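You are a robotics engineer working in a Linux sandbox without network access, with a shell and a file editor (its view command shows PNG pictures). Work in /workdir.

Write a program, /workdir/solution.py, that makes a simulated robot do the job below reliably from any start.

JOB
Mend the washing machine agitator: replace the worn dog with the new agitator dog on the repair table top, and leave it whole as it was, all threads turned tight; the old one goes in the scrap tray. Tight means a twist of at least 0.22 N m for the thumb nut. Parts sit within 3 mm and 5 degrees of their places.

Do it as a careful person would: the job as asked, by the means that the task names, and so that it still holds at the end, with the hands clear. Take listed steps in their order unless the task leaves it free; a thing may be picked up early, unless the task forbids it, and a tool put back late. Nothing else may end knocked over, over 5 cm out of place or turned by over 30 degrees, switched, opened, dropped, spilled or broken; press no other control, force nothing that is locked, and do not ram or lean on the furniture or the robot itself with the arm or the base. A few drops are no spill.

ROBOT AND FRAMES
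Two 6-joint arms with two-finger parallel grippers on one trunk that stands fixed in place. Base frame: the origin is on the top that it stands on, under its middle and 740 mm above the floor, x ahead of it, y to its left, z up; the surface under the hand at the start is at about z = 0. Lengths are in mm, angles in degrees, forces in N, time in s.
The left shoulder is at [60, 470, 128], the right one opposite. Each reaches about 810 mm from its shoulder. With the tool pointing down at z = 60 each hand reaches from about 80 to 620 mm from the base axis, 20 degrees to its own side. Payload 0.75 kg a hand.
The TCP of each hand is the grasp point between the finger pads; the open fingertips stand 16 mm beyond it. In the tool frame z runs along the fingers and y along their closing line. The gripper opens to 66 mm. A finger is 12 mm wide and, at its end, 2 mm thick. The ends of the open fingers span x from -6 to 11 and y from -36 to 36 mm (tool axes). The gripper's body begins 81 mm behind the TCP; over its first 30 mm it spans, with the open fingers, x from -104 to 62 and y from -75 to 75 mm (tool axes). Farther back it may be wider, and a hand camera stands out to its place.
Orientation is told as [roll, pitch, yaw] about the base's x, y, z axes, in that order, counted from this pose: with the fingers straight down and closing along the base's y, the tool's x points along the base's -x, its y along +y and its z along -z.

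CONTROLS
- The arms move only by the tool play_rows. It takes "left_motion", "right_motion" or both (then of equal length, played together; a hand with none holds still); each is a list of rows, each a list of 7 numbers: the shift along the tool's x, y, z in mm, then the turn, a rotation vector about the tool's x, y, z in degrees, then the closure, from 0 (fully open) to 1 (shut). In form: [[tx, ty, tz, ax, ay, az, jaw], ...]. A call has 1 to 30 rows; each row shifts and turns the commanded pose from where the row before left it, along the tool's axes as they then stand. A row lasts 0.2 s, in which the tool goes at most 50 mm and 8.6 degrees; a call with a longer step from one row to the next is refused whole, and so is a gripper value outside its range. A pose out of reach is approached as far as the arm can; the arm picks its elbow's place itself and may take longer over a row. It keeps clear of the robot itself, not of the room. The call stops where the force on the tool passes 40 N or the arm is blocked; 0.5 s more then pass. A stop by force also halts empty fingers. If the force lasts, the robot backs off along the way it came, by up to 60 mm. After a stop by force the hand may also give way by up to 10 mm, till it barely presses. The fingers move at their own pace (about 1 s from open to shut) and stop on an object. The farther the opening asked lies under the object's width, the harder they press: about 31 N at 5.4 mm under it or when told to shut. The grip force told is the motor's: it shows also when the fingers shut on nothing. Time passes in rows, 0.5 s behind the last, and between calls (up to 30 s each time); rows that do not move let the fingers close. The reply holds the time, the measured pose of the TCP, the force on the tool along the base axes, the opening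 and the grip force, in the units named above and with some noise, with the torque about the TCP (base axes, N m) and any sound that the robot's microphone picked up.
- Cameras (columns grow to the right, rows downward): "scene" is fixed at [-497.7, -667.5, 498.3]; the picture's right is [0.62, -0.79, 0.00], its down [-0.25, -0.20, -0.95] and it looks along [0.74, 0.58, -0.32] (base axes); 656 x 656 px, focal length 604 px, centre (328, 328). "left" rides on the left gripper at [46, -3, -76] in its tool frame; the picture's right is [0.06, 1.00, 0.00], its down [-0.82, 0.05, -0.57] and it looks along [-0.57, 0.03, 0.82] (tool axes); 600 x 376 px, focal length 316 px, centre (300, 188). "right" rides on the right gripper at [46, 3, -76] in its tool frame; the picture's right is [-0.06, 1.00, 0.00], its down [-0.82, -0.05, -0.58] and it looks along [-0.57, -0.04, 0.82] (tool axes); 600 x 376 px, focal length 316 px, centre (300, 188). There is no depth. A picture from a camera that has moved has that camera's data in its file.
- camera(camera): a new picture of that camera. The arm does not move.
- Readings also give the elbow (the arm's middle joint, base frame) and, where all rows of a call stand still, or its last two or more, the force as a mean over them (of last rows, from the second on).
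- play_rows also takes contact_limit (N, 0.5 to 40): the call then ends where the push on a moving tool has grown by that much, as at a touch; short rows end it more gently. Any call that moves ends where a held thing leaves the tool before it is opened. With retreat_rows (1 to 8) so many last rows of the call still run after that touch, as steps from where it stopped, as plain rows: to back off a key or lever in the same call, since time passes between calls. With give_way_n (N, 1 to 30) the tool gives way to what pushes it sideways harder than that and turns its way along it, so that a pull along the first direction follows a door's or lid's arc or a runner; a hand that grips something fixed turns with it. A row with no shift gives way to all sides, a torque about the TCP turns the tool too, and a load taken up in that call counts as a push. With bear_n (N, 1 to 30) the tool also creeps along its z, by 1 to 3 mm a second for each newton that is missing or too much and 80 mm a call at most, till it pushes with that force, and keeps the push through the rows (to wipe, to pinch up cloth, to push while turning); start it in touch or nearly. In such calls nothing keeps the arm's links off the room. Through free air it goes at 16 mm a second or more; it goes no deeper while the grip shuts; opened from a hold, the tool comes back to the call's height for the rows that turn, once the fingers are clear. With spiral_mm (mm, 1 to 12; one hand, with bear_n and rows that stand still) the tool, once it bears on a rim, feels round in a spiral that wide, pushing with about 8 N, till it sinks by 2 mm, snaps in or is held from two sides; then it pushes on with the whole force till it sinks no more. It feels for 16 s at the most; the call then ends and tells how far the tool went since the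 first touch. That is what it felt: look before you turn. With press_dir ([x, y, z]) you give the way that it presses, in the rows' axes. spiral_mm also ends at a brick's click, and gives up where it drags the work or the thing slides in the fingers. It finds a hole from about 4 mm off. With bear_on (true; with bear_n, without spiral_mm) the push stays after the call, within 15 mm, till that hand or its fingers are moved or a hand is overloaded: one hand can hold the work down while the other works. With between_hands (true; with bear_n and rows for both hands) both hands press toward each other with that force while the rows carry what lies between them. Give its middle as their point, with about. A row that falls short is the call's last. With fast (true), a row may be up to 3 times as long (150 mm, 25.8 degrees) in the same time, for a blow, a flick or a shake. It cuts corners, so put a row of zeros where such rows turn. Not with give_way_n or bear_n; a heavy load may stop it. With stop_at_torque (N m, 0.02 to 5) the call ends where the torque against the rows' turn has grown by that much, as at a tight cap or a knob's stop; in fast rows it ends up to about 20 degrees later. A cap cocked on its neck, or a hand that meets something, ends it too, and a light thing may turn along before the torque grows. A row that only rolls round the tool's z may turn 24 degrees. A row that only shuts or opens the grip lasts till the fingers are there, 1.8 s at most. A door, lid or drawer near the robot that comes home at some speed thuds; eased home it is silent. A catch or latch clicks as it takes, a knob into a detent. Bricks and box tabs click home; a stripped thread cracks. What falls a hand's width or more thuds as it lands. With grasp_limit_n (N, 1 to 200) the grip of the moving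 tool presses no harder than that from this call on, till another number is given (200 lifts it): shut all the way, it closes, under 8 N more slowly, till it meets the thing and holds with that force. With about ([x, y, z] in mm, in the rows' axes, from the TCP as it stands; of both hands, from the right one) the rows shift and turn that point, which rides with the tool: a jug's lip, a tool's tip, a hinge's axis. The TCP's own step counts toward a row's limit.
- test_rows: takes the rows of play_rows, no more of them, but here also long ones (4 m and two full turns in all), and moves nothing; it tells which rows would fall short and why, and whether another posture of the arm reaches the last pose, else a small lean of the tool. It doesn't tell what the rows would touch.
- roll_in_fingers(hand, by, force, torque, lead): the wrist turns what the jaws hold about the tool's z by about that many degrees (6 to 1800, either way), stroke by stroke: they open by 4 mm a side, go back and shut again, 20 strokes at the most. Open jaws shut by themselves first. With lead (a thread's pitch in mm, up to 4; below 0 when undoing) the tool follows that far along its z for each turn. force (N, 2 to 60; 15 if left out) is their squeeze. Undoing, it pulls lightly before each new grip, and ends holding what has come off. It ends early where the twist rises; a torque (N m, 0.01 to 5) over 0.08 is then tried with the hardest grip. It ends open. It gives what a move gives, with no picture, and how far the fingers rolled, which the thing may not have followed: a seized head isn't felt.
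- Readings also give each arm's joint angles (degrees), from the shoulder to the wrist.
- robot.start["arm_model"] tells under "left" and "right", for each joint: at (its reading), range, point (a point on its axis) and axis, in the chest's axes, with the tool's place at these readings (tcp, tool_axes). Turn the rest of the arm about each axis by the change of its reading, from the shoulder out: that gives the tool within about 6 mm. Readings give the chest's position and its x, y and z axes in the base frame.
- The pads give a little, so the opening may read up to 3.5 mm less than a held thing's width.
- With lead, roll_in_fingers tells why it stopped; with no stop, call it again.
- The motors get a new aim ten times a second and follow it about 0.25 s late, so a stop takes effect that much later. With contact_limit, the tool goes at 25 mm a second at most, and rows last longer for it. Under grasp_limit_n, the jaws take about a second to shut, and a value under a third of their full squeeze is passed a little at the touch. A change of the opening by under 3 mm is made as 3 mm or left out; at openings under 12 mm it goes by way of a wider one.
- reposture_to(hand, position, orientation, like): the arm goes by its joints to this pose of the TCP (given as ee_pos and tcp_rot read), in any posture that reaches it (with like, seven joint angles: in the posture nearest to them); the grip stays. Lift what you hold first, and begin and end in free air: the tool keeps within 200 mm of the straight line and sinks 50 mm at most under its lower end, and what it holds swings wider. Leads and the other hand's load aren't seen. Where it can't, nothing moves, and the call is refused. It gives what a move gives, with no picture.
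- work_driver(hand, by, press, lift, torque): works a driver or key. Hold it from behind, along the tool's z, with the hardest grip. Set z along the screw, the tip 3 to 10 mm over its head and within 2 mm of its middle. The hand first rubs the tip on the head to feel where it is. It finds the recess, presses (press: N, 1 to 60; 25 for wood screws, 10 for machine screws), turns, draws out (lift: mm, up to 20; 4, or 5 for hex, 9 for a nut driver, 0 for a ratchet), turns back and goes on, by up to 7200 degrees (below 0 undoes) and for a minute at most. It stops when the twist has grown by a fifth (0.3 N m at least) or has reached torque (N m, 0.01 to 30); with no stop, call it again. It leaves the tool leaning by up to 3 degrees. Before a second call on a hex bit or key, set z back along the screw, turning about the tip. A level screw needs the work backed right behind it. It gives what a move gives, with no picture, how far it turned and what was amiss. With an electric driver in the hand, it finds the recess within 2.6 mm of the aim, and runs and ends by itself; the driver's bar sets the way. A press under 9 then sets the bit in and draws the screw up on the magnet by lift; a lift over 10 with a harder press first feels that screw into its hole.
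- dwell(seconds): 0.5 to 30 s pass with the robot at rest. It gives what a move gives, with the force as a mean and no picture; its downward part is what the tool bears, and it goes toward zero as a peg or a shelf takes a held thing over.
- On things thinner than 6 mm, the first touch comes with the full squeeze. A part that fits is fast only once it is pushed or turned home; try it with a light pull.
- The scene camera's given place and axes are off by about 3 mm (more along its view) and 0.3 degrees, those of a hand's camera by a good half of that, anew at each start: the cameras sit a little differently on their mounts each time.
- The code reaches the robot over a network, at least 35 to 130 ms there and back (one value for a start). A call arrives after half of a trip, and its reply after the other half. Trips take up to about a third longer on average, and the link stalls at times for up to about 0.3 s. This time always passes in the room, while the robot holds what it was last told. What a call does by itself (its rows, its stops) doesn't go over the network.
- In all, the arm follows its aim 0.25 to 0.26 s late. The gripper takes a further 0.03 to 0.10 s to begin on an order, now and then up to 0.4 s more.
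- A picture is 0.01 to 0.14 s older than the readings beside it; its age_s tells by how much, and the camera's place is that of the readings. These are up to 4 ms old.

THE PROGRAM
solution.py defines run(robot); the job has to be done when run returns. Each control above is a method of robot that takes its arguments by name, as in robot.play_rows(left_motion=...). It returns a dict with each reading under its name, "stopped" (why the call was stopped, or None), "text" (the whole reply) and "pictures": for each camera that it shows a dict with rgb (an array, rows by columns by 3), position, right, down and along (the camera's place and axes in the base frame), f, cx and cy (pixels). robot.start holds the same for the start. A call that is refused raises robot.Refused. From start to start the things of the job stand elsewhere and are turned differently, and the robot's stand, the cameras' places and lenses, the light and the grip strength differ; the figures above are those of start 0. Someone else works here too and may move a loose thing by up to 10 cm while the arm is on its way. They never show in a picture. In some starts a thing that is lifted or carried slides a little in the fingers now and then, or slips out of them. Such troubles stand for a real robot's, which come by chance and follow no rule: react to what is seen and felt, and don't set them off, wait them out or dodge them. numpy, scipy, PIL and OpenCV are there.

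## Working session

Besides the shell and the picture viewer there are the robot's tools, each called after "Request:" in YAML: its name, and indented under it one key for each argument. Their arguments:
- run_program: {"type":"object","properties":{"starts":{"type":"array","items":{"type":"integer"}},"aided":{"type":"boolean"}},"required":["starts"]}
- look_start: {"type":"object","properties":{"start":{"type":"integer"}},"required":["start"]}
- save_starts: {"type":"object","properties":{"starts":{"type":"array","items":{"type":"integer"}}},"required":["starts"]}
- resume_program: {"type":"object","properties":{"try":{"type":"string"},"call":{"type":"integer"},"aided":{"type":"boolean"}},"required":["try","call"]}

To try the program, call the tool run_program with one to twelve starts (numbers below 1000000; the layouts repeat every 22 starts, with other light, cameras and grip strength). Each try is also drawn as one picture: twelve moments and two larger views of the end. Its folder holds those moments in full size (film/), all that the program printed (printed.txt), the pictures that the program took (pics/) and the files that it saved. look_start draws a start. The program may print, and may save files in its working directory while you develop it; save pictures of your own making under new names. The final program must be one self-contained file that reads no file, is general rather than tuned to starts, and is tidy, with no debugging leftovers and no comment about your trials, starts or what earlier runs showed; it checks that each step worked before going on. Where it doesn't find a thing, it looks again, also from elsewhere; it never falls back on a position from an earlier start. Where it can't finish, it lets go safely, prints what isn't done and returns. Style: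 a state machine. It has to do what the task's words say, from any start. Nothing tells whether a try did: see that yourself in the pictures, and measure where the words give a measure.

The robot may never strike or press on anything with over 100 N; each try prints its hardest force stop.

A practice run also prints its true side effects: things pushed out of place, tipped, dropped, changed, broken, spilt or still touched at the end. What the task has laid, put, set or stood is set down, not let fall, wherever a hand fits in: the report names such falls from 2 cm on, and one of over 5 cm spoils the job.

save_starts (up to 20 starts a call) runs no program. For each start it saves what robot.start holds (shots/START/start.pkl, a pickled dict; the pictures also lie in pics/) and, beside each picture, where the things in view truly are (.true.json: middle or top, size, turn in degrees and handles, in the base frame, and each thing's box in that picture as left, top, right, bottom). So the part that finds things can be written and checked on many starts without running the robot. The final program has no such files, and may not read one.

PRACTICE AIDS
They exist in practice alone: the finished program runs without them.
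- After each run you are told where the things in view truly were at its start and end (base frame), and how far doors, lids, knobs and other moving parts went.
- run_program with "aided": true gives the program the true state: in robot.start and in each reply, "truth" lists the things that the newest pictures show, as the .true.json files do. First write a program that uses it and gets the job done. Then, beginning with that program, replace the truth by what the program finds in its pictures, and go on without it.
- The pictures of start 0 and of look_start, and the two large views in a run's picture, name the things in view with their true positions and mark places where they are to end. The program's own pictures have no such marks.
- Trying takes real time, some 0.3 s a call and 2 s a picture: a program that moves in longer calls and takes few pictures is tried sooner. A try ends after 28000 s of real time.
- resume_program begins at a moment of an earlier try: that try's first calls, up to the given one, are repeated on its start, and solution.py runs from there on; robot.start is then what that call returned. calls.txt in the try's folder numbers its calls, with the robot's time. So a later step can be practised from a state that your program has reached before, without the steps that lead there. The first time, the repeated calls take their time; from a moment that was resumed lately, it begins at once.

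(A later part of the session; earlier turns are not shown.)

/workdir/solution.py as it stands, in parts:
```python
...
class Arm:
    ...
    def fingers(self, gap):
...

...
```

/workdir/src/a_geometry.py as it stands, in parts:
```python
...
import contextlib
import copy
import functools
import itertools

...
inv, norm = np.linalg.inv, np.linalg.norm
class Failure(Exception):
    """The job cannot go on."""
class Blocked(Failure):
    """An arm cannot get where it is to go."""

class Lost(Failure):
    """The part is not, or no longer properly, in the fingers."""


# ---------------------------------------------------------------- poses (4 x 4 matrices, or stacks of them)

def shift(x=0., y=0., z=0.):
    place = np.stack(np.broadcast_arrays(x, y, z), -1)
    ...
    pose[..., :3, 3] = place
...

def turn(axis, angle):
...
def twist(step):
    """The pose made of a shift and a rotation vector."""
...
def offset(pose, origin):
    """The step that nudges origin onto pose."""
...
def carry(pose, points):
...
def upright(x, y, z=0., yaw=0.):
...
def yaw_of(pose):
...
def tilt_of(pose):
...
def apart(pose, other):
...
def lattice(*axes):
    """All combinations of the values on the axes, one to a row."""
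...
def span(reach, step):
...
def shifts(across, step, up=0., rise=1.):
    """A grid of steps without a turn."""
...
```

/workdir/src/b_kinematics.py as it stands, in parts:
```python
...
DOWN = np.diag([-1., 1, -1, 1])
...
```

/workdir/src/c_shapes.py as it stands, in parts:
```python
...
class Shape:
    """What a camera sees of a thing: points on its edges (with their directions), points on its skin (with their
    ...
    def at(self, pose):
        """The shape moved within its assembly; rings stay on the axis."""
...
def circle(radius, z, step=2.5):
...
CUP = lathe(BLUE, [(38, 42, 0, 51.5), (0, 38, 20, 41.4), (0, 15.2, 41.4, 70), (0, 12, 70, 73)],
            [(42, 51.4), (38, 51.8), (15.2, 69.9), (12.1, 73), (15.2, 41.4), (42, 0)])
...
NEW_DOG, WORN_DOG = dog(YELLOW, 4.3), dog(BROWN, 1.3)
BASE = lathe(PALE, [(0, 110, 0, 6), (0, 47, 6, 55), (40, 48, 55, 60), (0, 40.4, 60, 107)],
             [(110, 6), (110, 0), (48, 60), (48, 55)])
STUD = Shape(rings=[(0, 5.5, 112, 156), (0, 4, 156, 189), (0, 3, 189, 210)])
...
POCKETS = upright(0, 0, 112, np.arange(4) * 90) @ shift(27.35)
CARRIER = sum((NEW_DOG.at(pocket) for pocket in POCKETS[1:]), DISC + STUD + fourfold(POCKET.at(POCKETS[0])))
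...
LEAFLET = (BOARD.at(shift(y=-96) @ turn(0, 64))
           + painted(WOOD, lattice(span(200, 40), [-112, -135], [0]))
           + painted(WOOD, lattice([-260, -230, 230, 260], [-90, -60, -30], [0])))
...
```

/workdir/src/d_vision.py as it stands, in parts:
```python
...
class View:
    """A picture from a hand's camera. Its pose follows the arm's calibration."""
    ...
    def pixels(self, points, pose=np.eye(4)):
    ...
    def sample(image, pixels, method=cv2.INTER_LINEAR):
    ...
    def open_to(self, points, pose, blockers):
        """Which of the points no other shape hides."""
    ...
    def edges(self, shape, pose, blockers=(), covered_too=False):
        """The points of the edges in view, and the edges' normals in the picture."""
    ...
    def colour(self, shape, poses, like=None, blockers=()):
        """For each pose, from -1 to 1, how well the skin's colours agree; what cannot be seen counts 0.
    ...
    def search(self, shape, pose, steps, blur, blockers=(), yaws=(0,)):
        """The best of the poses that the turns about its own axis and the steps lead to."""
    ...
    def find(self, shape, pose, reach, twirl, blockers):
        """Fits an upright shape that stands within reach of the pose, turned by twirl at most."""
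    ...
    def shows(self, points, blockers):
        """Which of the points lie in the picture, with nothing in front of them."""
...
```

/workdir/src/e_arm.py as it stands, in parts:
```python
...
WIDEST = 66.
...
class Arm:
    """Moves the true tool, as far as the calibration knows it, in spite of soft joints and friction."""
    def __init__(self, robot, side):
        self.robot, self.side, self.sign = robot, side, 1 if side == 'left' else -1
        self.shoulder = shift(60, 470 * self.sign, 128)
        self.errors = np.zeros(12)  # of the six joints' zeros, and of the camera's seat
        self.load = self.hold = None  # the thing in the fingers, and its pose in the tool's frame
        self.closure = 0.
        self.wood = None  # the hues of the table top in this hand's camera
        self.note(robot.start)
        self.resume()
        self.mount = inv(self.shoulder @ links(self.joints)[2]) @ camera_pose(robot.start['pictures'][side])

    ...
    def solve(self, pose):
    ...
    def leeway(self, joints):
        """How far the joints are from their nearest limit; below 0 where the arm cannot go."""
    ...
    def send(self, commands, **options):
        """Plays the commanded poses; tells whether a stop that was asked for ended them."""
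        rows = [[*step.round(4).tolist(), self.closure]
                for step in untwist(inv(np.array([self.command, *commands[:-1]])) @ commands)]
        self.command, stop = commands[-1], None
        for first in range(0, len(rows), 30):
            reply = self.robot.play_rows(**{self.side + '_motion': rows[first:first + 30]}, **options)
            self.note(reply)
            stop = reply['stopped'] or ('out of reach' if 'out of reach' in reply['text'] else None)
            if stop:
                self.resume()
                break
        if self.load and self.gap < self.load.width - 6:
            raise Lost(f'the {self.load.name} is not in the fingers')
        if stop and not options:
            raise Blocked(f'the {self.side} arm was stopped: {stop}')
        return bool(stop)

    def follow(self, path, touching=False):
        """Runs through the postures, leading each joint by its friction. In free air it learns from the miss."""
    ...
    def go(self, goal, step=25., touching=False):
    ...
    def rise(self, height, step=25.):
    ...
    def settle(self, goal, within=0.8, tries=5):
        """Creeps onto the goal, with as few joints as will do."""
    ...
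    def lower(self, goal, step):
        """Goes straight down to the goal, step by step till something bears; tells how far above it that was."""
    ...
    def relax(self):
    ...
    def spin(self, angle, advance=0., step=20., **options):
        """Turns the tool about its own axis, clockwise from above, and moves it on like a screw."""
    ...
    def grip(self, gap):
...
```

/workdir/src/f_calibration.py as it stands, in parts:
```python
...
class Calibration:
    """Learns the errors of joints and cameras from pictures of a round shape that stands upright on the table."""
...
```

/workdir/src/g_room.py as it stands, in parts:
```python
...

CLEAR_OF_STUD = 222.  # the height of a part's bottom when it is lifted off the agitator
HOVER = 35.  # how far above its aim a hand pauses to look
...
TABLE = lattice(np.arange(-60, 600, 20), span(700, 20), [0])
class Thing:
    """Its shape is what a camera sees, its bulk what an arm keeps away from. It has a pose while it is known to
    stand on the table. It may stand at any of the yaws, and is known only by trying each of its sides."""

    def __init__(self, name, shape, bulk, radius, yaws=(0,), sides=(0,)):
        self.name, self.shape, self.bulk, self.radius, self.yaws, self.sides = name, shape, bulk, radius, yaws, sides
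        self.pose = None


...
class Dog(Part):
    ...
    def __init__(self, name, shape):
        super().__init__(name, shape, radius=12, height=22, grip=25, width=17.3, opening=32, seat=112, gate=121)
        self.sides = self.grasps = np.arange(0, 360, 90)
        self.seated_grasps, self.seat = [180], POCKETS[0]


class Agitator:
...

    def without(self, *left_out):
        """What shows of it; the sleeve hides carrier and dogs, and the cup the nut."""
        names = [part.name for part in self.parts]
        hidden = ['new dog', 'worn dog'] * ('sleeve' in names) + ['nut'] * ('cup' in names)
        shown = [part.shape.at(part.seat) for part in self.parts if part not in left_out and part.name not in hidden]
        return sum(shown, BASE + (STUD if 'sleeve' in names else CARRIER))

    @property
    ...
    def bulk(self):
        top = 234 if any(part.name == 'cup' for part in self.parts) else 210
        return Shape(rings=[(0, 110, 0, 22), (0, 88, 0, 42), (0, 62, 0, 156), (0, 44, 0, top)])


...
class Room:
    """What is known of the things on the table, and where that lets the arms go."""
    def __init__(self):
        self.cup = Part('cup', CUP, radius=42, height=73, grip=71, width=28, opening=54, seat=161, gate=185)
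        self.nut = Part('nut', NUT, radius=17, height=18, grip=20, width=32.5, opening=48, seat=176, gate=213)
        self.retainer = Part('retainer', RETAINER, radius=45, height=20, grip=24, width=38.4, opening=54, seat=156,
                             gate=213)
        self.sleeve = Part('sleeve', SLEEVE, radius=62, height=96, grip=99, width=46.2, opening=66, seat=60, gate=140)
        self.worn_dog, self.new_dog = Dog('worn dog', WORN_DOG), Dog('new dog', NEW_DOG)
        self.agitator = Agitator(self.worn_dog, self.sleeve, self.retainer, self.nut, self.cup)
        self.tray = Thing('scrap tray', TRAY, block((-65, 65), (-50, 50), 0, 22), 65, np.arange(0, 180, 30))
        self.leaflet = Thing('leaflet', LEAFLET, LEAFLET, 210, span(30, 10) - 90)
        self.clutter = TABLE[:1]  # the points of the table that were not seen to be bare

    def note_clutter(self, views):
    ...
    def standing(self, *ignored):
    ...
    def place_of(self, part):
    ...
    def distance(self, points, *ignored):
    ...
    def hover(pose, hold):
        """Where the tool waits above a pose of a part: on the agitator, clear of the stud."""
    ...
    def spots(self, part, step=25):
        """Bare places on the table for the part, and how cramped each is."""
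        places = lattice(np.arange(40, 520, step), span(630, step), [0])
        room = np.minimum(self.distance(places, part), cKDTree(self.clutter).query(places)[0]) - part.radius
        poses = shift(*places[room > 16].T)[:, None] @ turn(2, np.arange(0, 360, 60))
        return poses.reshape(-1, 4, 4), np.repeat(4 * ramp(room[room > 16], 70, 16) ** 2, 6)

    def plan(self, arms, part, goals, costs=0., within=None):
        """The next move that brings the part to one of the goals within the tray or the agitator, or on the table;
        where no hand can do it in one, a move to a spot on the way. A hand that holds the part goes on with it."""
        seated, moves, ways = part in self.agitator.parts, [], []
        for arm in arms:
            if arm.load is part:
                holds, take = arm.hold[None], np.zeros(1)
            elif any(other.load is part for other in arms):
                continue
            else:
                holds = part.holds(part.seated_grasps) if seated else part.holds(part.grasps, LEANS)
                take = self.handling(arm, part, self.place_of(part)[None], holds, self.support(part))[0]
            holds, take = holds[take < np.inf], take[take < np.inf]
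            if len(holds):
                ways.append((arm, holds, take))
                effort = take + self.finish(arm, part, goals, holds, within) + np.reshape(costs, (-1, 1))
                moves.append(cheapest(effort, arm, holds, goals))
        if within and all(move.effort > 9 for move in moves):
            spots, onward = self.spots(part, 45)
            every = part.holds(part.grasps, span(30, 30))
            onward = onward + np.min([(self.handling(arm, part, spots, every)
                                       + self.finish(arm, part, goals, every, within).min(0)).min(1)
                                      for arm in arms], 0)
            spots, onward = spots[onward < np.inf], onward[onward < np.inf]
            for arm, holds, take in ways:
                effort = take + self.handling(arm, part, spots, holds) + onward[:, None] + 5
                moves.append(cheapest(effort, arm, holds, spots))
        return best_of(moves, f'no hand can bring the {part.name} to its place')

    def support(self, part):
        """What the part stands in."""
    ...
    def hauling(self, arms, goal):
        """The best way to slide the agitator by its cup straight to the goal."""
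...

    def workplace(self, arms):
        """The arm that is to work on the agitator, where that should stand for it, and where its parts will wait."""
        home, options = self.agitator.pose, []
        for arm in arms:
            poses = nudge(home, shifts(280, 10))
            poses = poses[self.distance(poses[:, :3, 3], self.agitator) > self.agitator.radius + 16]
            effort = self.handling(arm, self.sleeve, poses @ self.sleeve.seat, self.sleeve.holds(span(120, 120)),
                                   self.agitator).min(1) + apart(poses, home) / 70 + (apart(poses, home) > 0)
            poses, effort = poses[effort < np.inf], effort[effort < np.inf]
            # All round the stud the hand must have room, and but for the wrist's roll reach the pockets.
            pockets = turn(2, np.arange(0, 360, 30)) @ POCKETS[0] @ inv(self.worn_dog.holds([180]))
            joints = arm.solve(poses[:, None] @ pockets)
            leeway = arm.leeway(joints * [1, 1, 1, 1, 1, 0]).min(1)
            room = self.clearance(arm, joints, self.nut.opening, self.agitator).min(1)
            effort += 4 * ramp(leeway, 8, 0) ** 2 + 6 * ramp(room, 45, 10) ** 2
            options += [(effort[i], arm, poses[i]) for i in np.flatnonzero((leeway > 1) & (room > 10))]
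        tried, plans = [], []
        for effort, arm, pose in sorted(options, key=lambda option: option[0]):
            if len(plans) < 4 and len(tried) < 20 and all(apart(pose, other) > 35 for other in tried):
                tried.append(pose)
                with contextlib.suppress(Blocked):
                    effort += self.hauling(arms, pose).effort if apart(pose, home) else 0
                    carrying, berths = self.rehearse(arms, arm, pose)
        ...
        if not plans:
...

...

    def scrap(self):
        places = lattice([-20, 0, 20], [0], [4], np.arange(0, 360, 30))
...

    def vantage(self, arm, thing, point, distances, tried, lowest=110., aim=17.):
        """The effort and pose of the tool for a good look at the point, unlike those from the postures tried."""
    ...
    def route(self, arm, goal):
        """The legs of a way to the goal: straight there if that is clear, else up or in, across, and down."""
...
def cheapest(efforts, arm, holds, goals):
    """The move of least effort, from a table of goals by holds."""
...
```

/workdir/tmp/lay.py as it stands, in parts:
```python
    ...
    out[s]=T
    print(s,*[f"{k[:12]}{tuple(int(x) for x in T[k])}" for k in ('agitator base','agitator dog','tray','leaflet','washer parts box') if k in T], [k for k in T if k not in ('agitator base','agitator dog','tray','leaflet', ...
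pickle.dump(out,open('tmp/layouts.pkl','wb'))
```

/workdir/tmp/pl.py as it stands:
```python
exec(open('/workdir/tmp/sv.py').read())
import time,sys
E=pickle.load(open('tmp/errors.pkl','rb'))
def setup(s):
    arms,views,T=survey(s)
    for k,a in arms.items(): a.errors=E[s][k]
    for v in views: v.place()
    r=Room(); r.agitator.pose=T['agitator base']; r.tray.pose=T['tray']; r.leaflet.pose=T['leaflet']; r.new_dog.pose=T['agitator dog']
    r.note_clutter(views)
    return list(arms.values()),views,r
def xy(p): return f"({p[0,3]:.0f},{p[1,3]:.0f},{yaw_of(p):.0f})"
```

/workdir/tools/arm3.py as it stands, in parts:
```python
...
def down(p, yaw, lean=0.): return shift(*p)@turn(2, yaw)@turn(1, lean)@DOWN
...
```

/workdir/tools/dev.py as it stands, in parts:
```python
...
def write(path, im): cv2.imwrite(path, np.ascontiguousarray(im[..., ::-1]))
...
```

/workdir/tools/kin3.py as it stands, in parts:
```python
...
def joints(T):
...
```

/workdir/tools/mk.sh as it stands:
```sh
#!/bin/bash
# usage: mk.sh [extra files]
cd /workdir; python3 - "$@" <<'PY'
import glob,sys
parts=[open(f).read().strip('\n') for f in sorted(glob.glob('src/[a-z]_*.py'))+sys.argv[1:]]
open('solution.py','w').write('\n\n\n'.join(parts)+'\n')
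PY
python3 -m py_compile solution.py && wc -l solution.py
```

```bash
cd /workdir && python3 - <<'E'
s=open('src/a_geometry.py').read()
s=s.replace('''class Lost(Failure):
    """The part is not, or no longer properly, in the fingers."""
''','''class Lost(Failure):
    """A thing is not where it should be."""

    def __init__(self, thing, trouble):
        super().__init__(f'the {thing.name} {trouble}')
        self.thing = thing
''').replace("import copy\n","import copy\nimport enum\n")
open('src/a_geometry.py','w').write(s)
s=open('src/e_arm.py').read()
s=s.replace("raise Lost(f'the {self.load.name} is not in the fingers')","raise Lost(self.load, 'has left the fingers')")
open('src/e_arm.py','w').write(s)
s=open('src/g_room.py').read()
s=s.replace('''    stand on the table. It may stand at any of the yaws, and is known only by trying each of its sides."""

    def __init__(self, name, shape, bulk, radius, yaws=(0,), sides=(0,)):
        self.name, self.shape, self.bulk, self.radius, self.yaws, self.sides = name, shape, bulk, radius, yaws, sides
        self.pose = None
''','''    stand on the table. It is sought at each of the yaws, then fitted by each of its sides, give or take twirl."""

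    sides = (0,)

    def __init__(self, name, shape, bulk, radius, yaws=(0,), twirl=0.):
        self.name, self.shape, self.bulk, self.radius, self.yaws, self.twirl = name, shape, bulk, radius, yaws, twirl
        self.pose = None
''')
s=s.replace("self.seated_grasps, self.seat = [180], POCKETS[0]","self.seated_grasps, self.seat, self.twirl = [180], POCKETS[0], 45")
s=s.replace("65, np.arange(0, 180, 30))","65, np.arange(0, 180, 30), 23)").replace("210, span(30, 10) - 90)","210, span(30, 10) - 90, 8)")
s=s.replace('''    def without(self, *left_out):
        """What shows of it; the sleeve hides carrier and dogs, and the cup the nut."""
        names = [part.name for part in self.parts]
        hidden = ['new dog', 'worn dog'] * ('sleeve' in names) + ['nut'] * ('cup' in names)
        shown = [part.shape.at(part.seat) for part in self.parts if part not in left_out and part.name not in hidden]
        return sum(shown, BASE + (STUD if 'sleeve' in names else CARRIER))
''','''    def has(self, name):
        return any(part.name == name for part in self.parts)

    def without(self, *left_out):
        """What shows of it; the sleeve hides carrier and dogs, and the cup the nut."""
        hidden = ['new dog', 'worn dog'] * self.has('sleeve') + ['nut'] * self.has('cup')
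        shown = [part.shape.at(part.seat) for part in self.parts if part not in left_out and part.name not in hidden]
        return sum(shown, BASE + (STUD if self.has('sleeve') else CARRIER))
''').replace('''        top = 234 if any(part.name == 'cup' for part in self.parts) else 210
        return Shape(rings=[(0, 110, 0, 22), (0, 88, 0, 42), (0, 62, 0, 156), (0, 44, 0, top)])
''','''        return Shape(rings=[(0, 110, 0, 22), (0, 88, 0, 42), (0, 62, 0, 156), (0, 44, 0, 210 + 24 * self.has('cup'))])

    @property
    def twirl(self):
        return 0 if self.has('sleeve') else 8
''')
s=s.replace("onward[:, None] + 5\n","onward[:, None] + 5\n").replace("            onward = onward + np.min(","            onward = onward + apart(spots, goals[0]) / 200\n            onward = onward + np.min(")
s=s.replace("span(630, step)","span(610, step)")
s=s.replace('''    def scrap(self):''','''    def seek(self, thing, shape, views):
        """All places for the thing, and how well the colours there agree with the shape's in the views."""
        step = np.clip(thing.radius / 4, 8, 20)
        places = lattice(np.arange(-60, 600, step), span(700, step), [0])
        places = places[self.distance(places, thing) > 0]
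        middles, scores = places + [0, 0, shape.skin[:, 2].mean()], np.zeros((len(places), len(thing.yaws)))
        poses = shift(*places.T)[:, None] @ turn(2, thing.yaws)
        for view in views:
            eye = view.pose[:3, 3]
            behind = eye + (middles - eye) * eye[2] / (eye[2] - middles[:, 2:])
            seen = view.open_to(behind, shift(), self.blockers(view, thing))
            seen &= norm(view.pixels(middles) - view.centre, axis=1) < 450
            scores[seen] += view.colour(shape, poses[seen].reshape(-1, 4, 4)).clip(0).reshape(-1, len(thing.yaws))
        return poses.reshape(-1, 4, 4), scores.ravel()

    def scrap(self):''')
open('src/g_room.py','w').write(s)
E
cat > src/h_scout.py <<'E'
# ---------------------------------------------------------------- moving about and looking

class Scout:
    """Finds the things and keeps track of them. Only one arm at a time is away from its rest."""

    def __init__(self, robot):
        self.arms = [Arm(robot, side) for side in ('left', 'right')]
        self.room = Room()
        self.agitator = self.room.agitator
        self.calibration = Calibration(self.arms, self.agitator.shape)

    def fly(self, arm, goal):
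        for leg in self.room.route(arm, goal):
            arm.follow(leg)

    def rest(self, arm):
        goal = upright(260, 470 * arm.sign, 360) @ DOWN
        if norm(offset(arm.pose, goal)[:3]) > 50:
            self.fly(arm, goal)

    def travel(self, arm, goal):
        for other in self.arms:
            if other is not arm:
                self.rest(other)
        self.fly(arm, goal)

    def sweep(self, arm):
        """Looks all round from high up, and learns the table's colour."""
        views = []
        for yaw in arm.sign * np.arange(105, -196, -60):
            self.travel(arm, upright(245, 250 * arm.sign, 350, yaw) @ shift(-80) @ DOWN)
            views.append(arm.look())
        near = TABLE[(abs(TABLE[:, 0] - 220) < 230) & (abs(TABLE[:, 1]) < 550)]
        hues = np.vstack([view.sample(view.hues, view.pixels(near)[None])[0][view.shows(near, ())] for view in views])
        hues = hues[hues[:, 2] > np.median(hues[:, 2]) - 0.7]
        arm.wood = np.median(hues[hues[:, 0] > np.percentile(hues[:, 0], 40)], 0).astype(np.float32)
        return views

    def guess(self, thing, shape, views):
        poses, scores = self.room.seek(thing, shape, views)
        thing.pose = poses[scores.argmax()]

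    def learn(self, views):
        """Calibrates on the views that show most of the agitator first; those that fail get a second turn."""
        shape, stand = self.calibration.shape, self.calibration.stands[-1]
        views = sorted(views, key=lambda view: -len(view.edges(shape, stand)[0]))
        for _ in range(2):
            views = [view for view in views if not self.calibration.add(view)]
        self.agitator.pose = self.calibration.stands[-1]
        return len(views)

    def circle_agitator(self, arm, count, lowest):
        """Calibrates the arm on count views of the agitator from postures as unlike as may be."""
        views = []
        while count:
            if len(views) == 10:
                raise Failure(f'the {arm.side} camera cannot make out the agitator')
            middle, tried = self.agitator.pose[:3, 3] + [0, 0, 130], [view.joints for view in views]
            self.travel(arm, self.room.vantage(arm, self.agitator, middle, (250, 320, 410, 530, 680), tried, lowest)[1])
            views.append(arm.look())
            count -= not self.learn(views[-1:])
        return views

    def look_at(self, thing, point, distance, views):
        """A view of the point, by the hand that is best placed, unlike the earlier views."""
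        lowest = 320 if thing in (self.agitator, self.room.leaflet) else 140
        options = []
        for arm in self.arms:
            tried = [view.joints for view in views if view.arm is arm]
            options.append((*self.room.vantage(arm, thing, point, distance * np.array([1, 1.3, 1.7, 2.2]), tried,
                                               lowest), arm))
        effort, pose, arm = min(options, key=lambda option: option[0])
        if effort == np.inf:
            return None
        self.travel(arm, pose)
        return arm.look()

    def sight(self, view, thing, guess, reach):
        """Takes the thing's pose from the view; tells whether the view showed it within reach of the guess."""
        blockers = self.room.blockers(view, thing)
        fits = [view.find(thing.shape, guess @ turn(2, side), reach, thing.twirl, blockers) for side in thing.sides]
        fit = max(fits, key=lambda fit: fit.edges + fit.colour / 4)
        if fit.edges < 0.45 or fit.colour < 0.15:
            return False
        thing.pose = upright(*fit.pose[:3, 3], yaw_of(fit.pose))
        return True

    def inspect(self, arm, thing):
        """Measures the thing afresh from where the arm stands."""
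        view = arm.look()
        if not self.sight(view, thing, thing.pose, 10):
            raise Lost(thing, 'is not where it was')
        return view

    def locate(self, thing, earlier=()):
        """Finds the thing by its colours, and makes sure by a close look. As long as it does not show, the hands
        look at what they have not seen of the table, nearest first to where it was."""
        origin = upright(250, 0) if thing.pose is None else thing.pose
        middle, views, refuted = thing.shape.skin[:, :3].mean(0), [], []
        unseen = TABLE[np.argsort(apart(shift(*TABLE.T), origin))]
        unseen = unseen[self.room.distance(unseen, thing) > 15]

        def likeliest():
            poses, scores = self.room.seek(thing, thing.shape, [*earlier, *views])
            scores *= sum(apart(poses, pose) < 30 for pose in refuted) < 2
            return poses[scores.argmax()] if scores.max() > 0.2 else None

        guess = likeliest() if earlier else origin
        while len(views) < 14 and len(unseen):
            if guess is None:
                view = self.look_at(thing, unseen[0], 350, views)
                unseen = unseen[norm(unseen - unseen[0], axis=1) > 60]
            else:
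                view = self.look_at(thing, carry(guess, middle[None])[0], 150 + 1.5 * thing.radius, views)
                refuted.append(guess)
            if view:
                views.append(view)
                unseen = unseen[~view.shows(unseen, self.room.blockers(view, thing))]
                if guess is not None and self.sight(view, thing, guess, 12 + thing.radius / 2):
                    return views
            guess = likeliest()
        raise Failure(f'the {thing.name} cannot be found')

    def gauge(self, view, part):
        """How far the part lies above its place on the agitator, or None if it is not there."""
        place, blockers = self.agitator.pose @ part.seat, [(self.agitator.without(part), self.agitator.pose)]
        pose = view.search(part.shape, place, shifts(0, 1, 9, 0.25), 0.5, blockers)
        fit = view.refine(part.shape, pose, pose, (1, 1, 0.3, 1, 1, 0.1 + part.twirl / 15), blockers)
        return pose[2, 3] - place[2, 3] if fit.edges > 0.45 and fit.colour > 0.15 else None

    def behold(self, arm):
        """Measures how the load lies in the fingers."""
        view, part = arm.look(), arm.load
        expected = view.tool @ arm.hold
        poses = view.tool @ twist(lattice(span(6, 1), span(1, 1), span(8, 1), [0], span(12, 4), [0])) @ arm.hold
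        pose = poses[view.scores(part.shape, poses, expected, 1).argmax()]
        fit = view.refine(part.shape, pose, expected, (3, 1, 1.5, 0.5, 1.5, 0.1 + part.twirl / 45), axes=view.tool)
        if fit.edges < 0.4 or fit.colour < 0.15:
            raise Lost(part, 'lies askew in the fingers')
        arm.hold = inv(view.tool) @ fit.pose
E
cat > src/i_fitter.py <<'E'
# ---------------------------------------------------------------- handling the parts

PITCH = 1.25  # of the stud's thread
NUT_DOWN, NUT_LOOSE = 176., 183.  # the height of the nut when it is tight, and when it lies on the thread's end
PROBES = 1.3 * np.array([(0, 0), (1, 0), (-1, 0), (0, 1), (0, -1), (1, 1), (-1, -1), (1, -1), (-1, 1), (2, 0), (-2, 0)])


class Fitter(Scout):
    """Takes parts up, carries them, and sets them down or in."""

    def holder(self, part):
        return self.agitator if part in self.agitator.parts else part

    def approach(self, part, plan):
        """Takes hold of the part as the plan says. The plan is made anew till a look from above bears it out."""
        for _ in range(4):
            move, place = plan(), self.room.place_of(part)
            move.arm.grip(part.opening)
            self.travel(move.arm, self.room.hover(place, move.hold))
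            self.inspect(move.arm, self.holder(part))
            if abs(offset(self.room.place_of(part), place)).max() < 8:
                break
        arm, grasp = move.arm, self.room.place_of(part) @ inv(move.hold)
        arm.go(shift(z=28) @ grasp)
        arm.settle(shift(z=28) @ grasp, 1.5, 3)
        if arm.lower(grasp, 7) > 5:
            raise Lost(self.holder(part), 'stops the open fingers')
        self.inspect(arm, self.holder(part))
        self.clasp(arm, part, move.hold)
        return arm

    def clasp(self, arm, part, hold):
        place = self.room.place_of(part)
        if abs(offset(place @ inv(hold), arm.pose)).max() > 12:
            raise Lost(self.holder(part), 'has moved')
        arm.settle(place @ inv(hold), 0.7)
        arm.grip(0)
        if abs(arm.gap - part.width) > 5:
            raise Lost(part, 'was missed by the fingers')
        arm.load, arm.hold = part, shift(*(inv(arm.pose) @ place - hold)[:3, 3] * [1, 0, 1]) @ hold

    def lift(self, arm):
        """Draws the gripped part up, slowly at first."""
        part = arm.load
        goal = self.room.hover(arm.pose @ arm.hold, arm.hold)
        if part in self.agitator.parts:
            self.agitator.parts.remove(part)
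        part.pose = None
        arm.go(shift(z=14) @ arm.pose, 2.5, touching=True)
        arm.go(goal, 12)
        self.behold(arm)

    def release(self, arm):
        """Opens the fingers without a jerk and takes them straight up."""
        part, goal = arm.load, self.room.hover(arm.pose @ arm.hold, arm.hold)
        arm.relax()
        arm.grip(part.opening)
        arm.go(goal, 12)

    def set_down(self, arm, place):
        part = arm.load
        self.travel(arm, self.room.hover(place, arm.hold))
        self.behold(arm)
        goal = place @ inv(arm.hold)
        arm.go(shift(z=12) @ goal)
        if arm.lower(shift(z=-10) @ goal, 3) > 17:
            raise Blocked(f'the {part.name} meets something above the table')
        part.pose = upright(*(arm.pose @ arm.hold)[:3, 3], yaw_of(arm.pose @ arm.hold))
        self.release(arm)
        self.inspect(arm, part)

    def put_aside(self, arm, berth):
        """Sets the load down on a free spot near the berth."""
        spots, cramped = self.room.spots(arm.load)
        self.set_down(arm, self.room.plan([arm], arm.load, spots, cramped / 4 + apart(spots, berth) / 20).goal)

    def fetch(self, part, goals, within):
        """Gets the part into a hand that can bring it to one of the goals, passing it by the table if need be."""
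        def plan():
            return self.room.plan(self.arms, part, *goals(), within)

        for _ in range(4):
            if not any(arm.load for arm in self.arms):
                self.lift(self.approach(part, plan))
            move = plan()
            if apart(move.goal, within.pose) < 40:
                return move.arm
            self.set_down(move.arm, move.goal)
        raise Failure(f'the {part.name} cannot be brought to the {within.name}')

    def insert(self, arm, part, high):
        """Lowers the part onto the agitator till it rests at most high above its seat; where it meets a rim, it is
        tried again a little to the side."""
        self.travel(arm, self.room.hover(self.agitator.pose @ part.seat, arm.hold))
        for x, y in PROBES:
            self.behold(arm)
            goal = self.agitator.pose @ part.seat @ inv(arm.hold) @ shift(x, y)
            gate = shift(z=part.gate - part.seat[2, 3]) @ goal
            arm.go(gate, 12)
            arm.settle(gate, 0.5, 6)
            height = arm.lower(shift(z=-8) @ goal, 2.5 if part.radius < 40 else 3.5) - 8
            if height < -4:
                raise Lost(self.agitator, f'is not under the {part.name}')
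            if height < high:
                self.agitator.parts.append(part)
                return height
            arm.go(shift(z=gate[2, 3] - arm.pose[2, 3]) @ arm.pose, 6)
        raise Lost(self.agitator, f'does not take the {part.name}')

    def press_cup(self, arm):
        """Pushes the gripped cup home; tells how high above its seat it then is."""
        place = arm.pose @ arm.hold
        height = place[2, 3] - (self.agitator.pose @ arm.load.seat)[2, 3]
        arm.go(shift(z=-7 - max(height, 0)) @ arm.pose, 1.5, touching=True)
        return height + (arm.pose @ arm.hold - place)[2, 3]

    def slide(self, goal, within):
        """Slides the whole agitator along the table by its cup. The hand trails, so it aims beyond the goal."""
        for _ in range(5):
            if apart(self.agitator.pose, goal) <= within:
                return
            arm = self.approach(self.room.cup, lambda: self.room.hauling(self.arms, goal))
            end = shift(*offset(goal, self.agitator.pose)[:2]) @ arm.pose
            start, aim = arm.pose, shift(z=-1.5) @ end
            try:
                for _ in range(4):
                    arm.go(aim, 8, touching=True)
                    if apart(arm.pose, end) < 1:
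                        break
                    aim = shift(*offset(end, arm.pose)[:2] * 0.8) @ aim
            finally:
                self.agitator.pose = shift(*offset(arm.pose, start)[:2]) @ self.agitator.pose
            arm.relax()
            self.press_cup(arm)
            self.release(arm)
            self.inspect(arm, self.agitator)
        raise Failure('the agitator does not slide into place')

    def nut_hold(self, arm, roll):
        """The move by which the arm holds the nut on the stud with its wrist at that roll."""
        nut = self.room.nut
        holds = nut.holds(np.arange(0, 360, 5))
        rolls = arm.solve(self.agitator.pose @ nut.seat @ inv(holds))[:, 5]
        return cheapest(abs(rolls - roll)[None], arm, holds, [None])

    def regrip_nut(self, arm, roll):
        """Lets the nut go, rolls the wrist, and takes the nut again where it is seen; tells its height."""
        nut = self.room.nut
        arm.relax()
        arm.grip(nut.opening)
        arm.spin(roll - arm.joints[5])
        height = self.gauge(self.inspect(arm, self.agitator), nut)
        if height is None:
            raise Lost(nut, 'is not seen on the stud')
        nut.seat = shift(z=height) @ nut.seat
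        self.clasp(arm, nut, nut.holds([yaw_of(arm.pose) - yaw_of(self.agitator.pose)])[0])
        return nut.seat[2, 3]

    def turn_nut(self, arm, angle, press, **options):
        """Turns the gripped nut, bearing on it by press; tells whether a stop ended that."""
        nut, roll = self.room.nut, arm.joints[5]
        arm.go(shift(z=-press) @ arm.pose, touching=True)
        stopped = arm.spin(angle, angle * PITCH / 360, **options)
        nut.seat = shift(z=max(nut.seat[2, 3] - (arm.joints[5] - roll) * PITCH / 360, NUT_DOWN))
        return stopped

    def free(self, arm):
        """Leaves the hand open and clear of everything; a loose part in it is set down."""
        part = arm.load
        if part and arm.gap < part.width - 6:
            arm.load = None
            if part not in self.agitator.parts:
                part.pose = upright(*arm.pose[:2, 3])
        elif part in self.agitator.parts:
            self.release(arm)
        if not arm.load and arm.gap < 60:
            arm.grip(arm.gap + 12)
        floor = CLEAR_OF_STUD if apart(arm.pose, self.agitator.pose) < 110 else HOVER
        drop = floor + (arm.load.grip if arm.load else 40) - arm.pose[2, 3]
        if drop > 0:
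            arm.rise(drop, 10)
        if arm.load:
            self.put_aside(arm, arm.pose)
E
cat > src/j_job.py <<'E'
# ---------------------------------------------------------------- the job

class State(enum.Enum):
    SURVEY = 'find the things on the table'
    SLIDE_OUT = 'slide the agitator to where a hand can work on it'
    CUP_OFF = 'take off the cup'
    NUT_OFF = 'unscrew the nut'
    RETAINER_OFF = 'take off the retainer'
    SLEEVE_OFF = 'take off the sleeve'
    DOG_OUT = 'put the worn dog in the scrap tray'
    DOG_IN = 'set in the new dog'
    SLEEVE_ON = 'put on the sleeve'
    RETAINER_ON = 'put on the retainer'
    NUT_ON = 'screw the nut tight'
    CUP_ON = 'press on the cup'
    SLIDE_BACK = 'slide the agitator back'
    DONE = 'take the hands clear'


class Job(Fitter):
    """The state machine. After a mishap the things are found again, and the same state is entered afresh."""

    def __init__(self, robot):
        super().__init__(robot)
        self.worker = self.home = self.workplace = self.berths = None
        room = self.room
        self.machine = {  # state: what it does, and the next state
            State.SURVEY: (self.survey, State.SLIDE_OUT),
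            State.SLIDE_OUT: (self.slide_out, State.CUP_OFF),
            State.CUP_OFF: (lambda: self.take_off(room.cup), State.NUT_OFF),
            State.NUT_OFF: (self.unscrew, State.RETAINER_OFF),
            State.RETAINER_OFF: (lambda: self.take_off(room.retainer), State.SLEEVE_OFF),
            State.SLEEVE_OFF: (lambda: self.take_off(room.sleeve), State.DOG_OUT),
            State.DOG_OUT: (self.scrap_dog, State.DOG_IN),
            State.DOG_IN: (lambda: self.put_on(room.new_dog), State.SLEEVE_ON),
            State.SLEEVE_ON: (lambda: self.put_on(room.sleeve), State.RETAINER_ON),
            State.RETAINER_ON: (lambda: self.put_on(room.retainer), State.NUT_ON),
            State.NUT_ON: (self.screw_on, State.CUP_ON),
            State.CUP_ON: (self.press_on, State.SLIDE_BACK),
            State.SLIDE_BACK: (lambda: self.slide(self.home, 2.5), State.DONE)}

    def run(self):
        state, mishap, mishaps = State.SURVEY, None, collections.Counter()
        while state is not State.DONE:
            action, following = self.machine[state]
            try:
                if mishap:
                    self.recover(mishap)
                action()
                state, mishap = following, None
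            except (Failure, self.arms[0].robot.Refused) as trouble:
                print(f'While trying to {state.value}: {trouble}.')
                mishap = trouble
                mishaps[state] += 1
                if mishaps[state] > 5:
                    break
        self.withdraw()
        undone = [later.value for later in list(State)[list(State).index(state):-1]]
        print('Not done: ' + '; '.join(undone) + '.' if undone else 'The agitator is mended.')

    def withdraw(self):
        for step, arm in itertools.product((self.free, self.rest), self.arms):
            with contextlib.suppress(Failure, arm.robot.Refused):
                step(arm)

    def recover(self, mishap):
        if not self.worker:
            return
        for arm in self.arms:
            self.free(arm)
        thing = mishap.thing if isinstance(mishap, Lost) else self.agitator
        if isinstance(thing, Part) and apart(self.room.place_of(thing), self.agitator.pose) < 45:
            if thing in self.agitator.parts:
                self.agitator.parts.remove(thing)
            thing.pose = None
            if self.gauge(self.locate(self.agitator)[-1], thing) is not None:
                self.agitator.parts.append(thing)
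                return
            thing.pose = self.agitator.pose
        self.locate(thing)

    def survey(self):
        room = self.room
        views = [view for arm in self.arms for view in self.sweep(arm)]
        self.guess(self.agitator, CUP.at(room.cup.seat), views)
        self.calibration.stands.append(self.agitator.pose)
        self.learn(views)
        for view in views:
            view.place()
        self.guess(room.leaflet, LEAFLET, views)
        for arm in self.arms[::-1]:
            views += self.circle_agitator(arm, 4, 320)
        for view in views:
            view.place()
        for thing in (room.leaflet, room.tray, room.new_dog):
            views += self.locate(thing, views)
        room.note_clutter(views)
        self.home = self.agitator.pose
        self.worker, self.workplace, self.berths = room.workplace(self.arms)

    def slide_out(self):
        """The hand that is to work there is calibrated once more, in the postures of that work."""
        arm = self.worker
        self.slide(self.workplace, 5)
        self.calibration.stands.append(upright(*self.agitator.pose[:2, 3]))
        arm.grip(WIDEST)
        self.circle_agitator(arm, 3, 260)
        for roll in (140, 50, -50, -140):
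            self.travel(arm, shift(z=90) @ self.agitator.pose @ self.room.nut.seat @ inv(self.nut_hold(arm, roll).hold))
            self.learn([arm.look()])
        self.home = shift(*offset(self.calibration.stands[0], self.home)[:2]) @ self.home

    def take_off(self, part):
        if part in self.agitator.parts:
            spots = self.berths[part.name][None]
            self.lift(self.approach(part, lambda: self.room.plan([self.worker], part, spots)))
            self.put_aside(self.worker, self.berths[part.name])

    def unscrew(self):
        """Near the thread's end, a light pull after each stroke tells whether the nut has come off."""
        arm, nut = self.worker, self.room.nut
        if nut not in self.agitator.parts:
            return
        self.approach(nut, lambda: self.nut_hold(arm, 150))
        for stroke in range(12):
            self.turn_nut(arm, -150 - arm.joints[5], 0 if stroke else 4)
            if nut.seat[2, 3] > NUT_LOOSE - 1.5:
                height = arm.pose[2, 3]
                arm.go(shift(z=7) @ arm.pose, 2, touching=True)
                if arm.pose[2, 3] > height + 5:
                    self.lift(arm)
                    self.put_aside(arm, self.berths[nut.name])
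                    return
                arm.go(shift(z=height - arm.pose[2, 3]) @ arm.pose, 2, touching=True)
            self.regrip_nut(arm, 150)
        raise Failure('the nut does not come off')

    def find_worn_dog(self):
        """Turns the model of the carrier till the worn dog lies in its first pocket."""
        arm, agitator = self.worker, self.agitator
        self.travel(arm, shift(z=60) @ agitator.pose @ self.room.nut.seat @ inv(self.nut_hold(arm, 0).hold))
        arm.grip(WIDEST)
        view = arm.look()
        agitator.pose = view.search(agitator.shape, agitator.pose, shifts(3, 1.5), 1.5, yaws=np.arange(0, 90, 3))
        colours = [view.colour(WORN_DOG, pose[None], pose)[0] - view.colour(NEW_DOG, pose[None], pose)[0]
                   for pose in agitator.pose @ POCKETS]
        agitator.pose = agitator.pose @ turn(2, 90 * np.argmax(colours))
        if not self.sight(view, agitator, agitator.pose, 6) or self.gauge(view, self.room.worn_dog) is None:
            raise Lost(agitator, 'does not show its worn dog')

    def scrap_dog(self):
        room, dog = self.room, self.room.worn_dog
        if dog in self.agitator.parts:
            self.find_worn_dog()
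        while room.support(dog) is not room.tray:
            arm = self.fetch(dog, room.scrap, room.tray)
            self.travel(arm, shift(z=55) @ room.hover(room.plan([arm], dog, *room.scrap(), room.tray).goal, arm.hold))
            self.inspect(arm, room.tray)
            self.set_down(arm, room.plan([arm], dog, *room.scrap(), room.tray).goal)

    def bring(self, part):
        """Measures the agitator while the hand is empty, then fetches the part."""
        arm = self.worker
        hold = part.holds([180])[0] if isinstance(part, Dog) else self.nut_hold(arm, 0).hold
        tool = self.agitator.pose @ part.seat @ inv(hold)
        self.travel(arm, shift(z=245 - tool[2, 3]) @ tool)
        self.inspect(arm, self.agitator)
        return self.fetch(part, lambda: ((self.agitator.pose @ part.seat)[None], 0), self.agitator)

    def check_seat(self, arm, part, within):
        height = self.gauge(self.inspect(arm, self.agitator), part)
        if height is None or abs(height) > within:
            raise Lost(part, 'is not on its seat')

    def put_on(self, part):
        if part not in self.agitator.parts:
            arm = self.bring(part)
            self.insert(arm, part, 3)
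            self.release(arm)
            self.check_seat(arm, part, 3)

    def screw_on(self):
        """When the nut is down the twist rises; the hand then bears on it, so that the base stays, and turns on."""
        arm, nut = self.worker, self.room.nut
        if nut in self.agitator.parts:
            self.approach(nut, lambda: self.nut_hold(arm, 0))
        else:
            nut.seat = shift(z=NUT_LOOSE)
            nut.seat = shift(z=NUT_LOOSE + self.insert(self.bring(nut), nut, 9))
        for _ in range(16):
            stopped = self.turn_nut(arm, 125 - arm.joints[5], 1.2, step=12, stop_at_torque=0.15)
            if stopped and nut.seat[2, 3] < NUT_DOWN + 2:
                self.turn_nut(arm, 35, 4, step=2.5)
                if arm.torque > 0.3:
                    self.release(arm)
                    self.check_seat(arm, nut, 2)
                    return
            self.regrip_nut(arm, -160)
        raise Failure('the nut does not get tight')

    def press_on(self):
        cup = self.room.cup
        if cup in self.agitator.parts:
            arm = self.approach(cup, lambda: self.room.hauling(self.arms, self.agitator.pose))
        else:
            arm = self.bring(cup)
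            self.insert(arm, cup, 9)
        if self.press_cup(arm) > 2:
            raise Lost(cup, 'does not snap home')
        self.release(arm)
        self.check_seat(arm, cup, 3)


def run(robot):
    Job(robot).run()
E
cat > tools/hooks.py <<'E'
import pickle, time, os, traceback, sys
np.set_printoptions(precision=2, suppress=True, linewidth=200)
_S = dict(calls=0, t=0., truth={}, pics=0, depth=0, t0=time.time(), views=[], fit=None)
_out = open('out.txt', 'w'); os.makedirs('fits', exist_ok=True)
NAMES = {'agitator': 'agitator base', 'new dog': 'agitator dog', 'cup': 'softener cup', 'nut': 'thumb nut', 'retainer': 'retainer plate', 'sleeve': 'auger sleeve', 'scrap tray': 'scrap tray', 'leaflet': 'leaflet'}
def log(*a): print(f"[{_S['calls']} t{_S['t']:.0f} r{time.time()-_S['t0']:.0f}]" + ' ' * _S['depth'], *a, file=_out, flush=True)
def P(p): return 'None' if p is None else f"({p[0,3]:.1f},{p[1,3]:.1f},{p[2,3]:.1f}|{yaw_of(p):.1f},{min(tilt_of(p),180-tilt_of(p)):.1f})"
def true_of(name):
    for k, o in _S['truth'].items():
        if 'centre' in o and (k == NAMES.get(name) or (name == 'worn dog' and 'worn' in k)): return f"T({o['centre'][0]:.0f},{o['centre'][1]:.0f},{o['foot_top_z'][0]:.0f}|{o['yaw']:.0f},{o['tilt']})"
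    return ''
class Proxy:
    def __init__(s, r): s.r, s.start, s.Refused = r, r.start, r.Refused
    def __getattr__(s, n):
        def f(**k):
            r = getattr(s.r, n)(**k); _S['calls'] += 1; _S['t'] = r.get('t', _S['t'])
            if n == 'camera': _S['truth'] = {o['name']: o for o in r.get('truth') or []}; _S['pic'] = r['pictures'][k['camera']]
            for line in r['text'].split('\n'):
                if 'heard' in line or 'stopped' in line or 'reach' in line: log('>>', line[:200])
            return r
        return f
def wrap(cls, name, after=None):
    f = getattr(cls, name)
    def g(self, *a, **k):
        d = ' '.join(getattr(x, 'name', None) or getattr(x, 'side', None) or (P(x) if np.shape(x) == (4, 4) else f'{x:.1f}' if isinstance(x, (int, float)) else '') for x in a if not isinstance(x, (list, tuple)))
        if not after: log(name, d)
        _S['depth'] += 1
        try: r = f(self, *a, **k)
        finally: _S['depth'] -= 1
        if after: log(name, d, '->', after(self, r, *a))
        return r
    setattr(cls, name, g)
def overlay(tag):
    if not _S['fit']: return ''
    v, shape, fit, blockers = _S['fit']; _S['fit'] = None; n = f"{v.number:03d}_{tag.replace(' ', '')}"
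    im = cv2.resize(v.rgb, None, fx=2, fy=2, interpolation=cv2.INTER_CUBIC)
    if fit.pose is not None:
        for p in v.pixels(v.edges(shape, fit.pose, blockers)[0], fit.pose): cv2.circle(im, tuple(int(x) for x in np.round(((p + .5) * 2 - .5) * 16)), 12, (255, 0, 255), -1, cv2.LINE_AA, 4)
    im = np.ascontiguousarray(im[::-1, ::-1, ::-1]); cv2.putText(im, n, (6, 30), 0, 1, (0, 255, 0), 2); cv2.imwrite(f'fits/{n}.jpg', im)
    return f'#{v.number} e{fit.edges:.2f} c{fit.colour:.2f} all{_S.pop("all", "")}'
_refine = View.refine
def refine(self, shape, pose, expected, slack, blockers=(), *a, **k):
    fit = _refine(self, shape, pose, expected, slack, blockers, *a, **k); b = _S['fit']
    _S.setdefault('all', []).append(round(float(fit.edges), 2))
    if not b or b[0] is not self or fit.edges + fit.colour / 4 > b[2].edges + b[2].colour / 4: _S['fit'] = (self, shape, fit, blockers)
    return fit
View.refine = refine
_look = Arm.look
def look(self):
    v = _look(self); v.number = len(_S['views']); pic = dict(_S['pic']); pic['rgb'] = cv2.imencode('.png', pic['rgb'])[1]
    _S['views'].append(dict(side=self.side, pic=pic, gap=self.gap, errors=self.errors.copy(), mount=self.mount, wood=self.wood, truth=_S['truth'], load=self.load and self.load.name, hold=self.hold, call=_S['calls'],
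                            things={t.name: t.pose for t in JOB.room.standing()}, parts={p.name: p.seat for p in JOB.agitator.parts}))
    return v
Arm.look = look
wrap(Scout, 'sight', lambda s, r, v, t, *a: f"{r} {P(t.pose)} {true_of(t.name)} {overlay(t.name)}")
wrap(Scout, 'gauge', lambda s, r, v, t: f"{r if r is None else round(r, 2)} seat {t.seat[2,3]:.1f} {true_of(t.name)} {overlay('gauge' + t.name)}")
_behold = Scout.behold
def behold(self, arm):
    before = arm.hold
    try: _behold(self, arm)
    finally: log('behold', arm.load.name, 'change', offset(arm.hold, before), 'hold', arm.hold[:3, 3], P(arm.pose @ arm.hold), true_of(arm.load.name), overlay('held' + arm.load.name))
Scout.behold = behold
wrap(Calibration, 'add', lambda s, r, v: f"{r} {v.arm.side} {P(s.stands[-1])} {true_of('agitator')} {overlay('cal')} " + (str(v.arm.errors) if r else ''))
wrap(Scout, 'fly', lambda s, r, a, g: f"miss {offset(a.pose, g)[:3]} q {a.joints.round()}")
wrap(Arm, 'lower', lambda s, r, *a: f"{r:.1f} at {P(s.pose)} F {s.lift}")
wrap(Arm, 'settle', lambda s, r, g, *a: f"{offset(s.pose, g)}")
wrap(Arm, 'grip', lambda s, r, *a: f"{s.gap} {P(s.pose)}")
wrap(Fitter, 'turn_nut', lambda s, r, a, *k: f"{r} j6 {a.joints[5]:.0f} tq {a.torque} F {a.lift} {P(a.pose)} seat {s.room.nut.seat[2,3]:.1f}")
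wrap(Fitter, 'press_cup', lambda s, r, a: f"{r:.1f} F {a.lift}")
wrap(Room, 'workplace', lambda s, r, *a: f"{r[0].side} {P(r[1])} " + ' '.join(k + P(v) for k, v in r[2].items()))
for _n in ('survey', 'slide_out', 'take_off', 'unscrew', 'scrap_dog', 'put_on', 'screw_on', 'press_on', 'recover', 'withdraw'): wrap(Job, _n)
for _n in ('slide', 'insert', 'set_down', 'approach', 'lift', 'release'): wrap(Fitter, _n)
wrap(Scout, 'locate')
_print = print
def print(*a, **k):
    if 'file' not in k: log('!!', *a)
    _print(*a, **k)
def run(robot):
    global JOB
    try:
        JOB = Job(Proxy(robot)); JOB.run()
    except Exception: log(traceback.format_exc()); _print(traceback.format_exc()[-600:])
    finally: log('end'); pickle.dump(_S['views'], open('views.pkl', 'wb'))
E
cat > tmp/t.py <<'E'
exec(open('/workdir/tmp/pl.py').read())
for s in range(22):
    arms,views,T=survey(s); arms=list(arms.values()); r=Room(); t0=time.time()
    poses,sc=r.seek(r.agitator,CUP.at(r.cup.seat),views); p=poses[sc.argmax()]
    print(s,(p-T['agitator base'])[:2,3],sc.max().round(2),sc[apart(poses,p)>120].max().round(2),round(time.time()-t0,1),end='; ')
for a in arms:
    a.errors=np.zeros(12)
    for yaw in a.sign*np.arange(105,-196,-60):
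        q=a.solve(upright(245,250*a.sign,350,yaw)@shift(-80)@DOWN); print(q.round(),a.leeway(q).round())
E
python3 tmp/t.py
```

```text
0 [ 1. -1.] 2.94 0.1 0.1; 1 [ -2. -11.] 1.32 0.0 0.1; 2 [-6. 15.] 2.4 0.03 0.1; 3 [-23.  -2.] 1.61 0.01 0.1; 4 [-31. -10.] 1.93 0.0 0.1; 5 [-7. 13.] 2.09 0.0 0.1; 6 [-9.  3.] 3.9 0.01 0.1; 7 [-3. 16.] 3.03 0.0 0.1; 8 [-6. 14.] 2.15 0.04 0.1; 9 [ 3. -5.] 2.38 0.21 0.1; 10 [-4. -4.] 4.43 0.0 0.1; 11 [-17. -11.] 1.85 0.06 0.1; 12 [ 5. -7.] 2.44 0.0 0.1; 13 [29.  0.] 1.78 0.0 0.1; 14 [-11.   8.] 2.21 0.01 0.1; 15 [-16.   3.] 3.18 0.16 0.1; 16 [ 10. -15.] 1.52 0.0 0.1; 17 [37. 39.] 1.78 0.12 0.1; 18 [ 29. -18.] 1.6 0.1 0.1; 19 [  6. -15.] 2.38 0.12 0.1; 20 [8. 9.] 2.44 0.02 0.1; 21 [-16.  18.] 1.75 0.09 0.1; [ -55.    6.   58.   -0.  116. -160.] 7.0
[ -65.   -6.   73.   -0.  113. -110.] 10.0
[-62. -20.  87.  -0. 114. -47.] 9.0
[-41. -22.  88.   0. 114.  34.] 9.0
[-34.  -8.  76.   0. 113. 101.] 10.0
[-43.   5.  60.   0. 115. 152.] 8.0
[ 55.   6.  58.   0. 116. 160.] 7.0
[ 65.  -6.  73.   0. 113. 110.] 10.0
[ 62. -20.  87.   0. 114.  47.] 9.0
[ 41. -22.  88.  -0. 114. -34.] 9.0
[  34.   -8.   76.   -0.  113. -101.] 10.0
[  43.    5.   60.   -0.  115. -152.] 8.0
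```

```bash
cd /workdir && tools/mk.sh tools/hooks.py
```

```text
1686 solution.py
```

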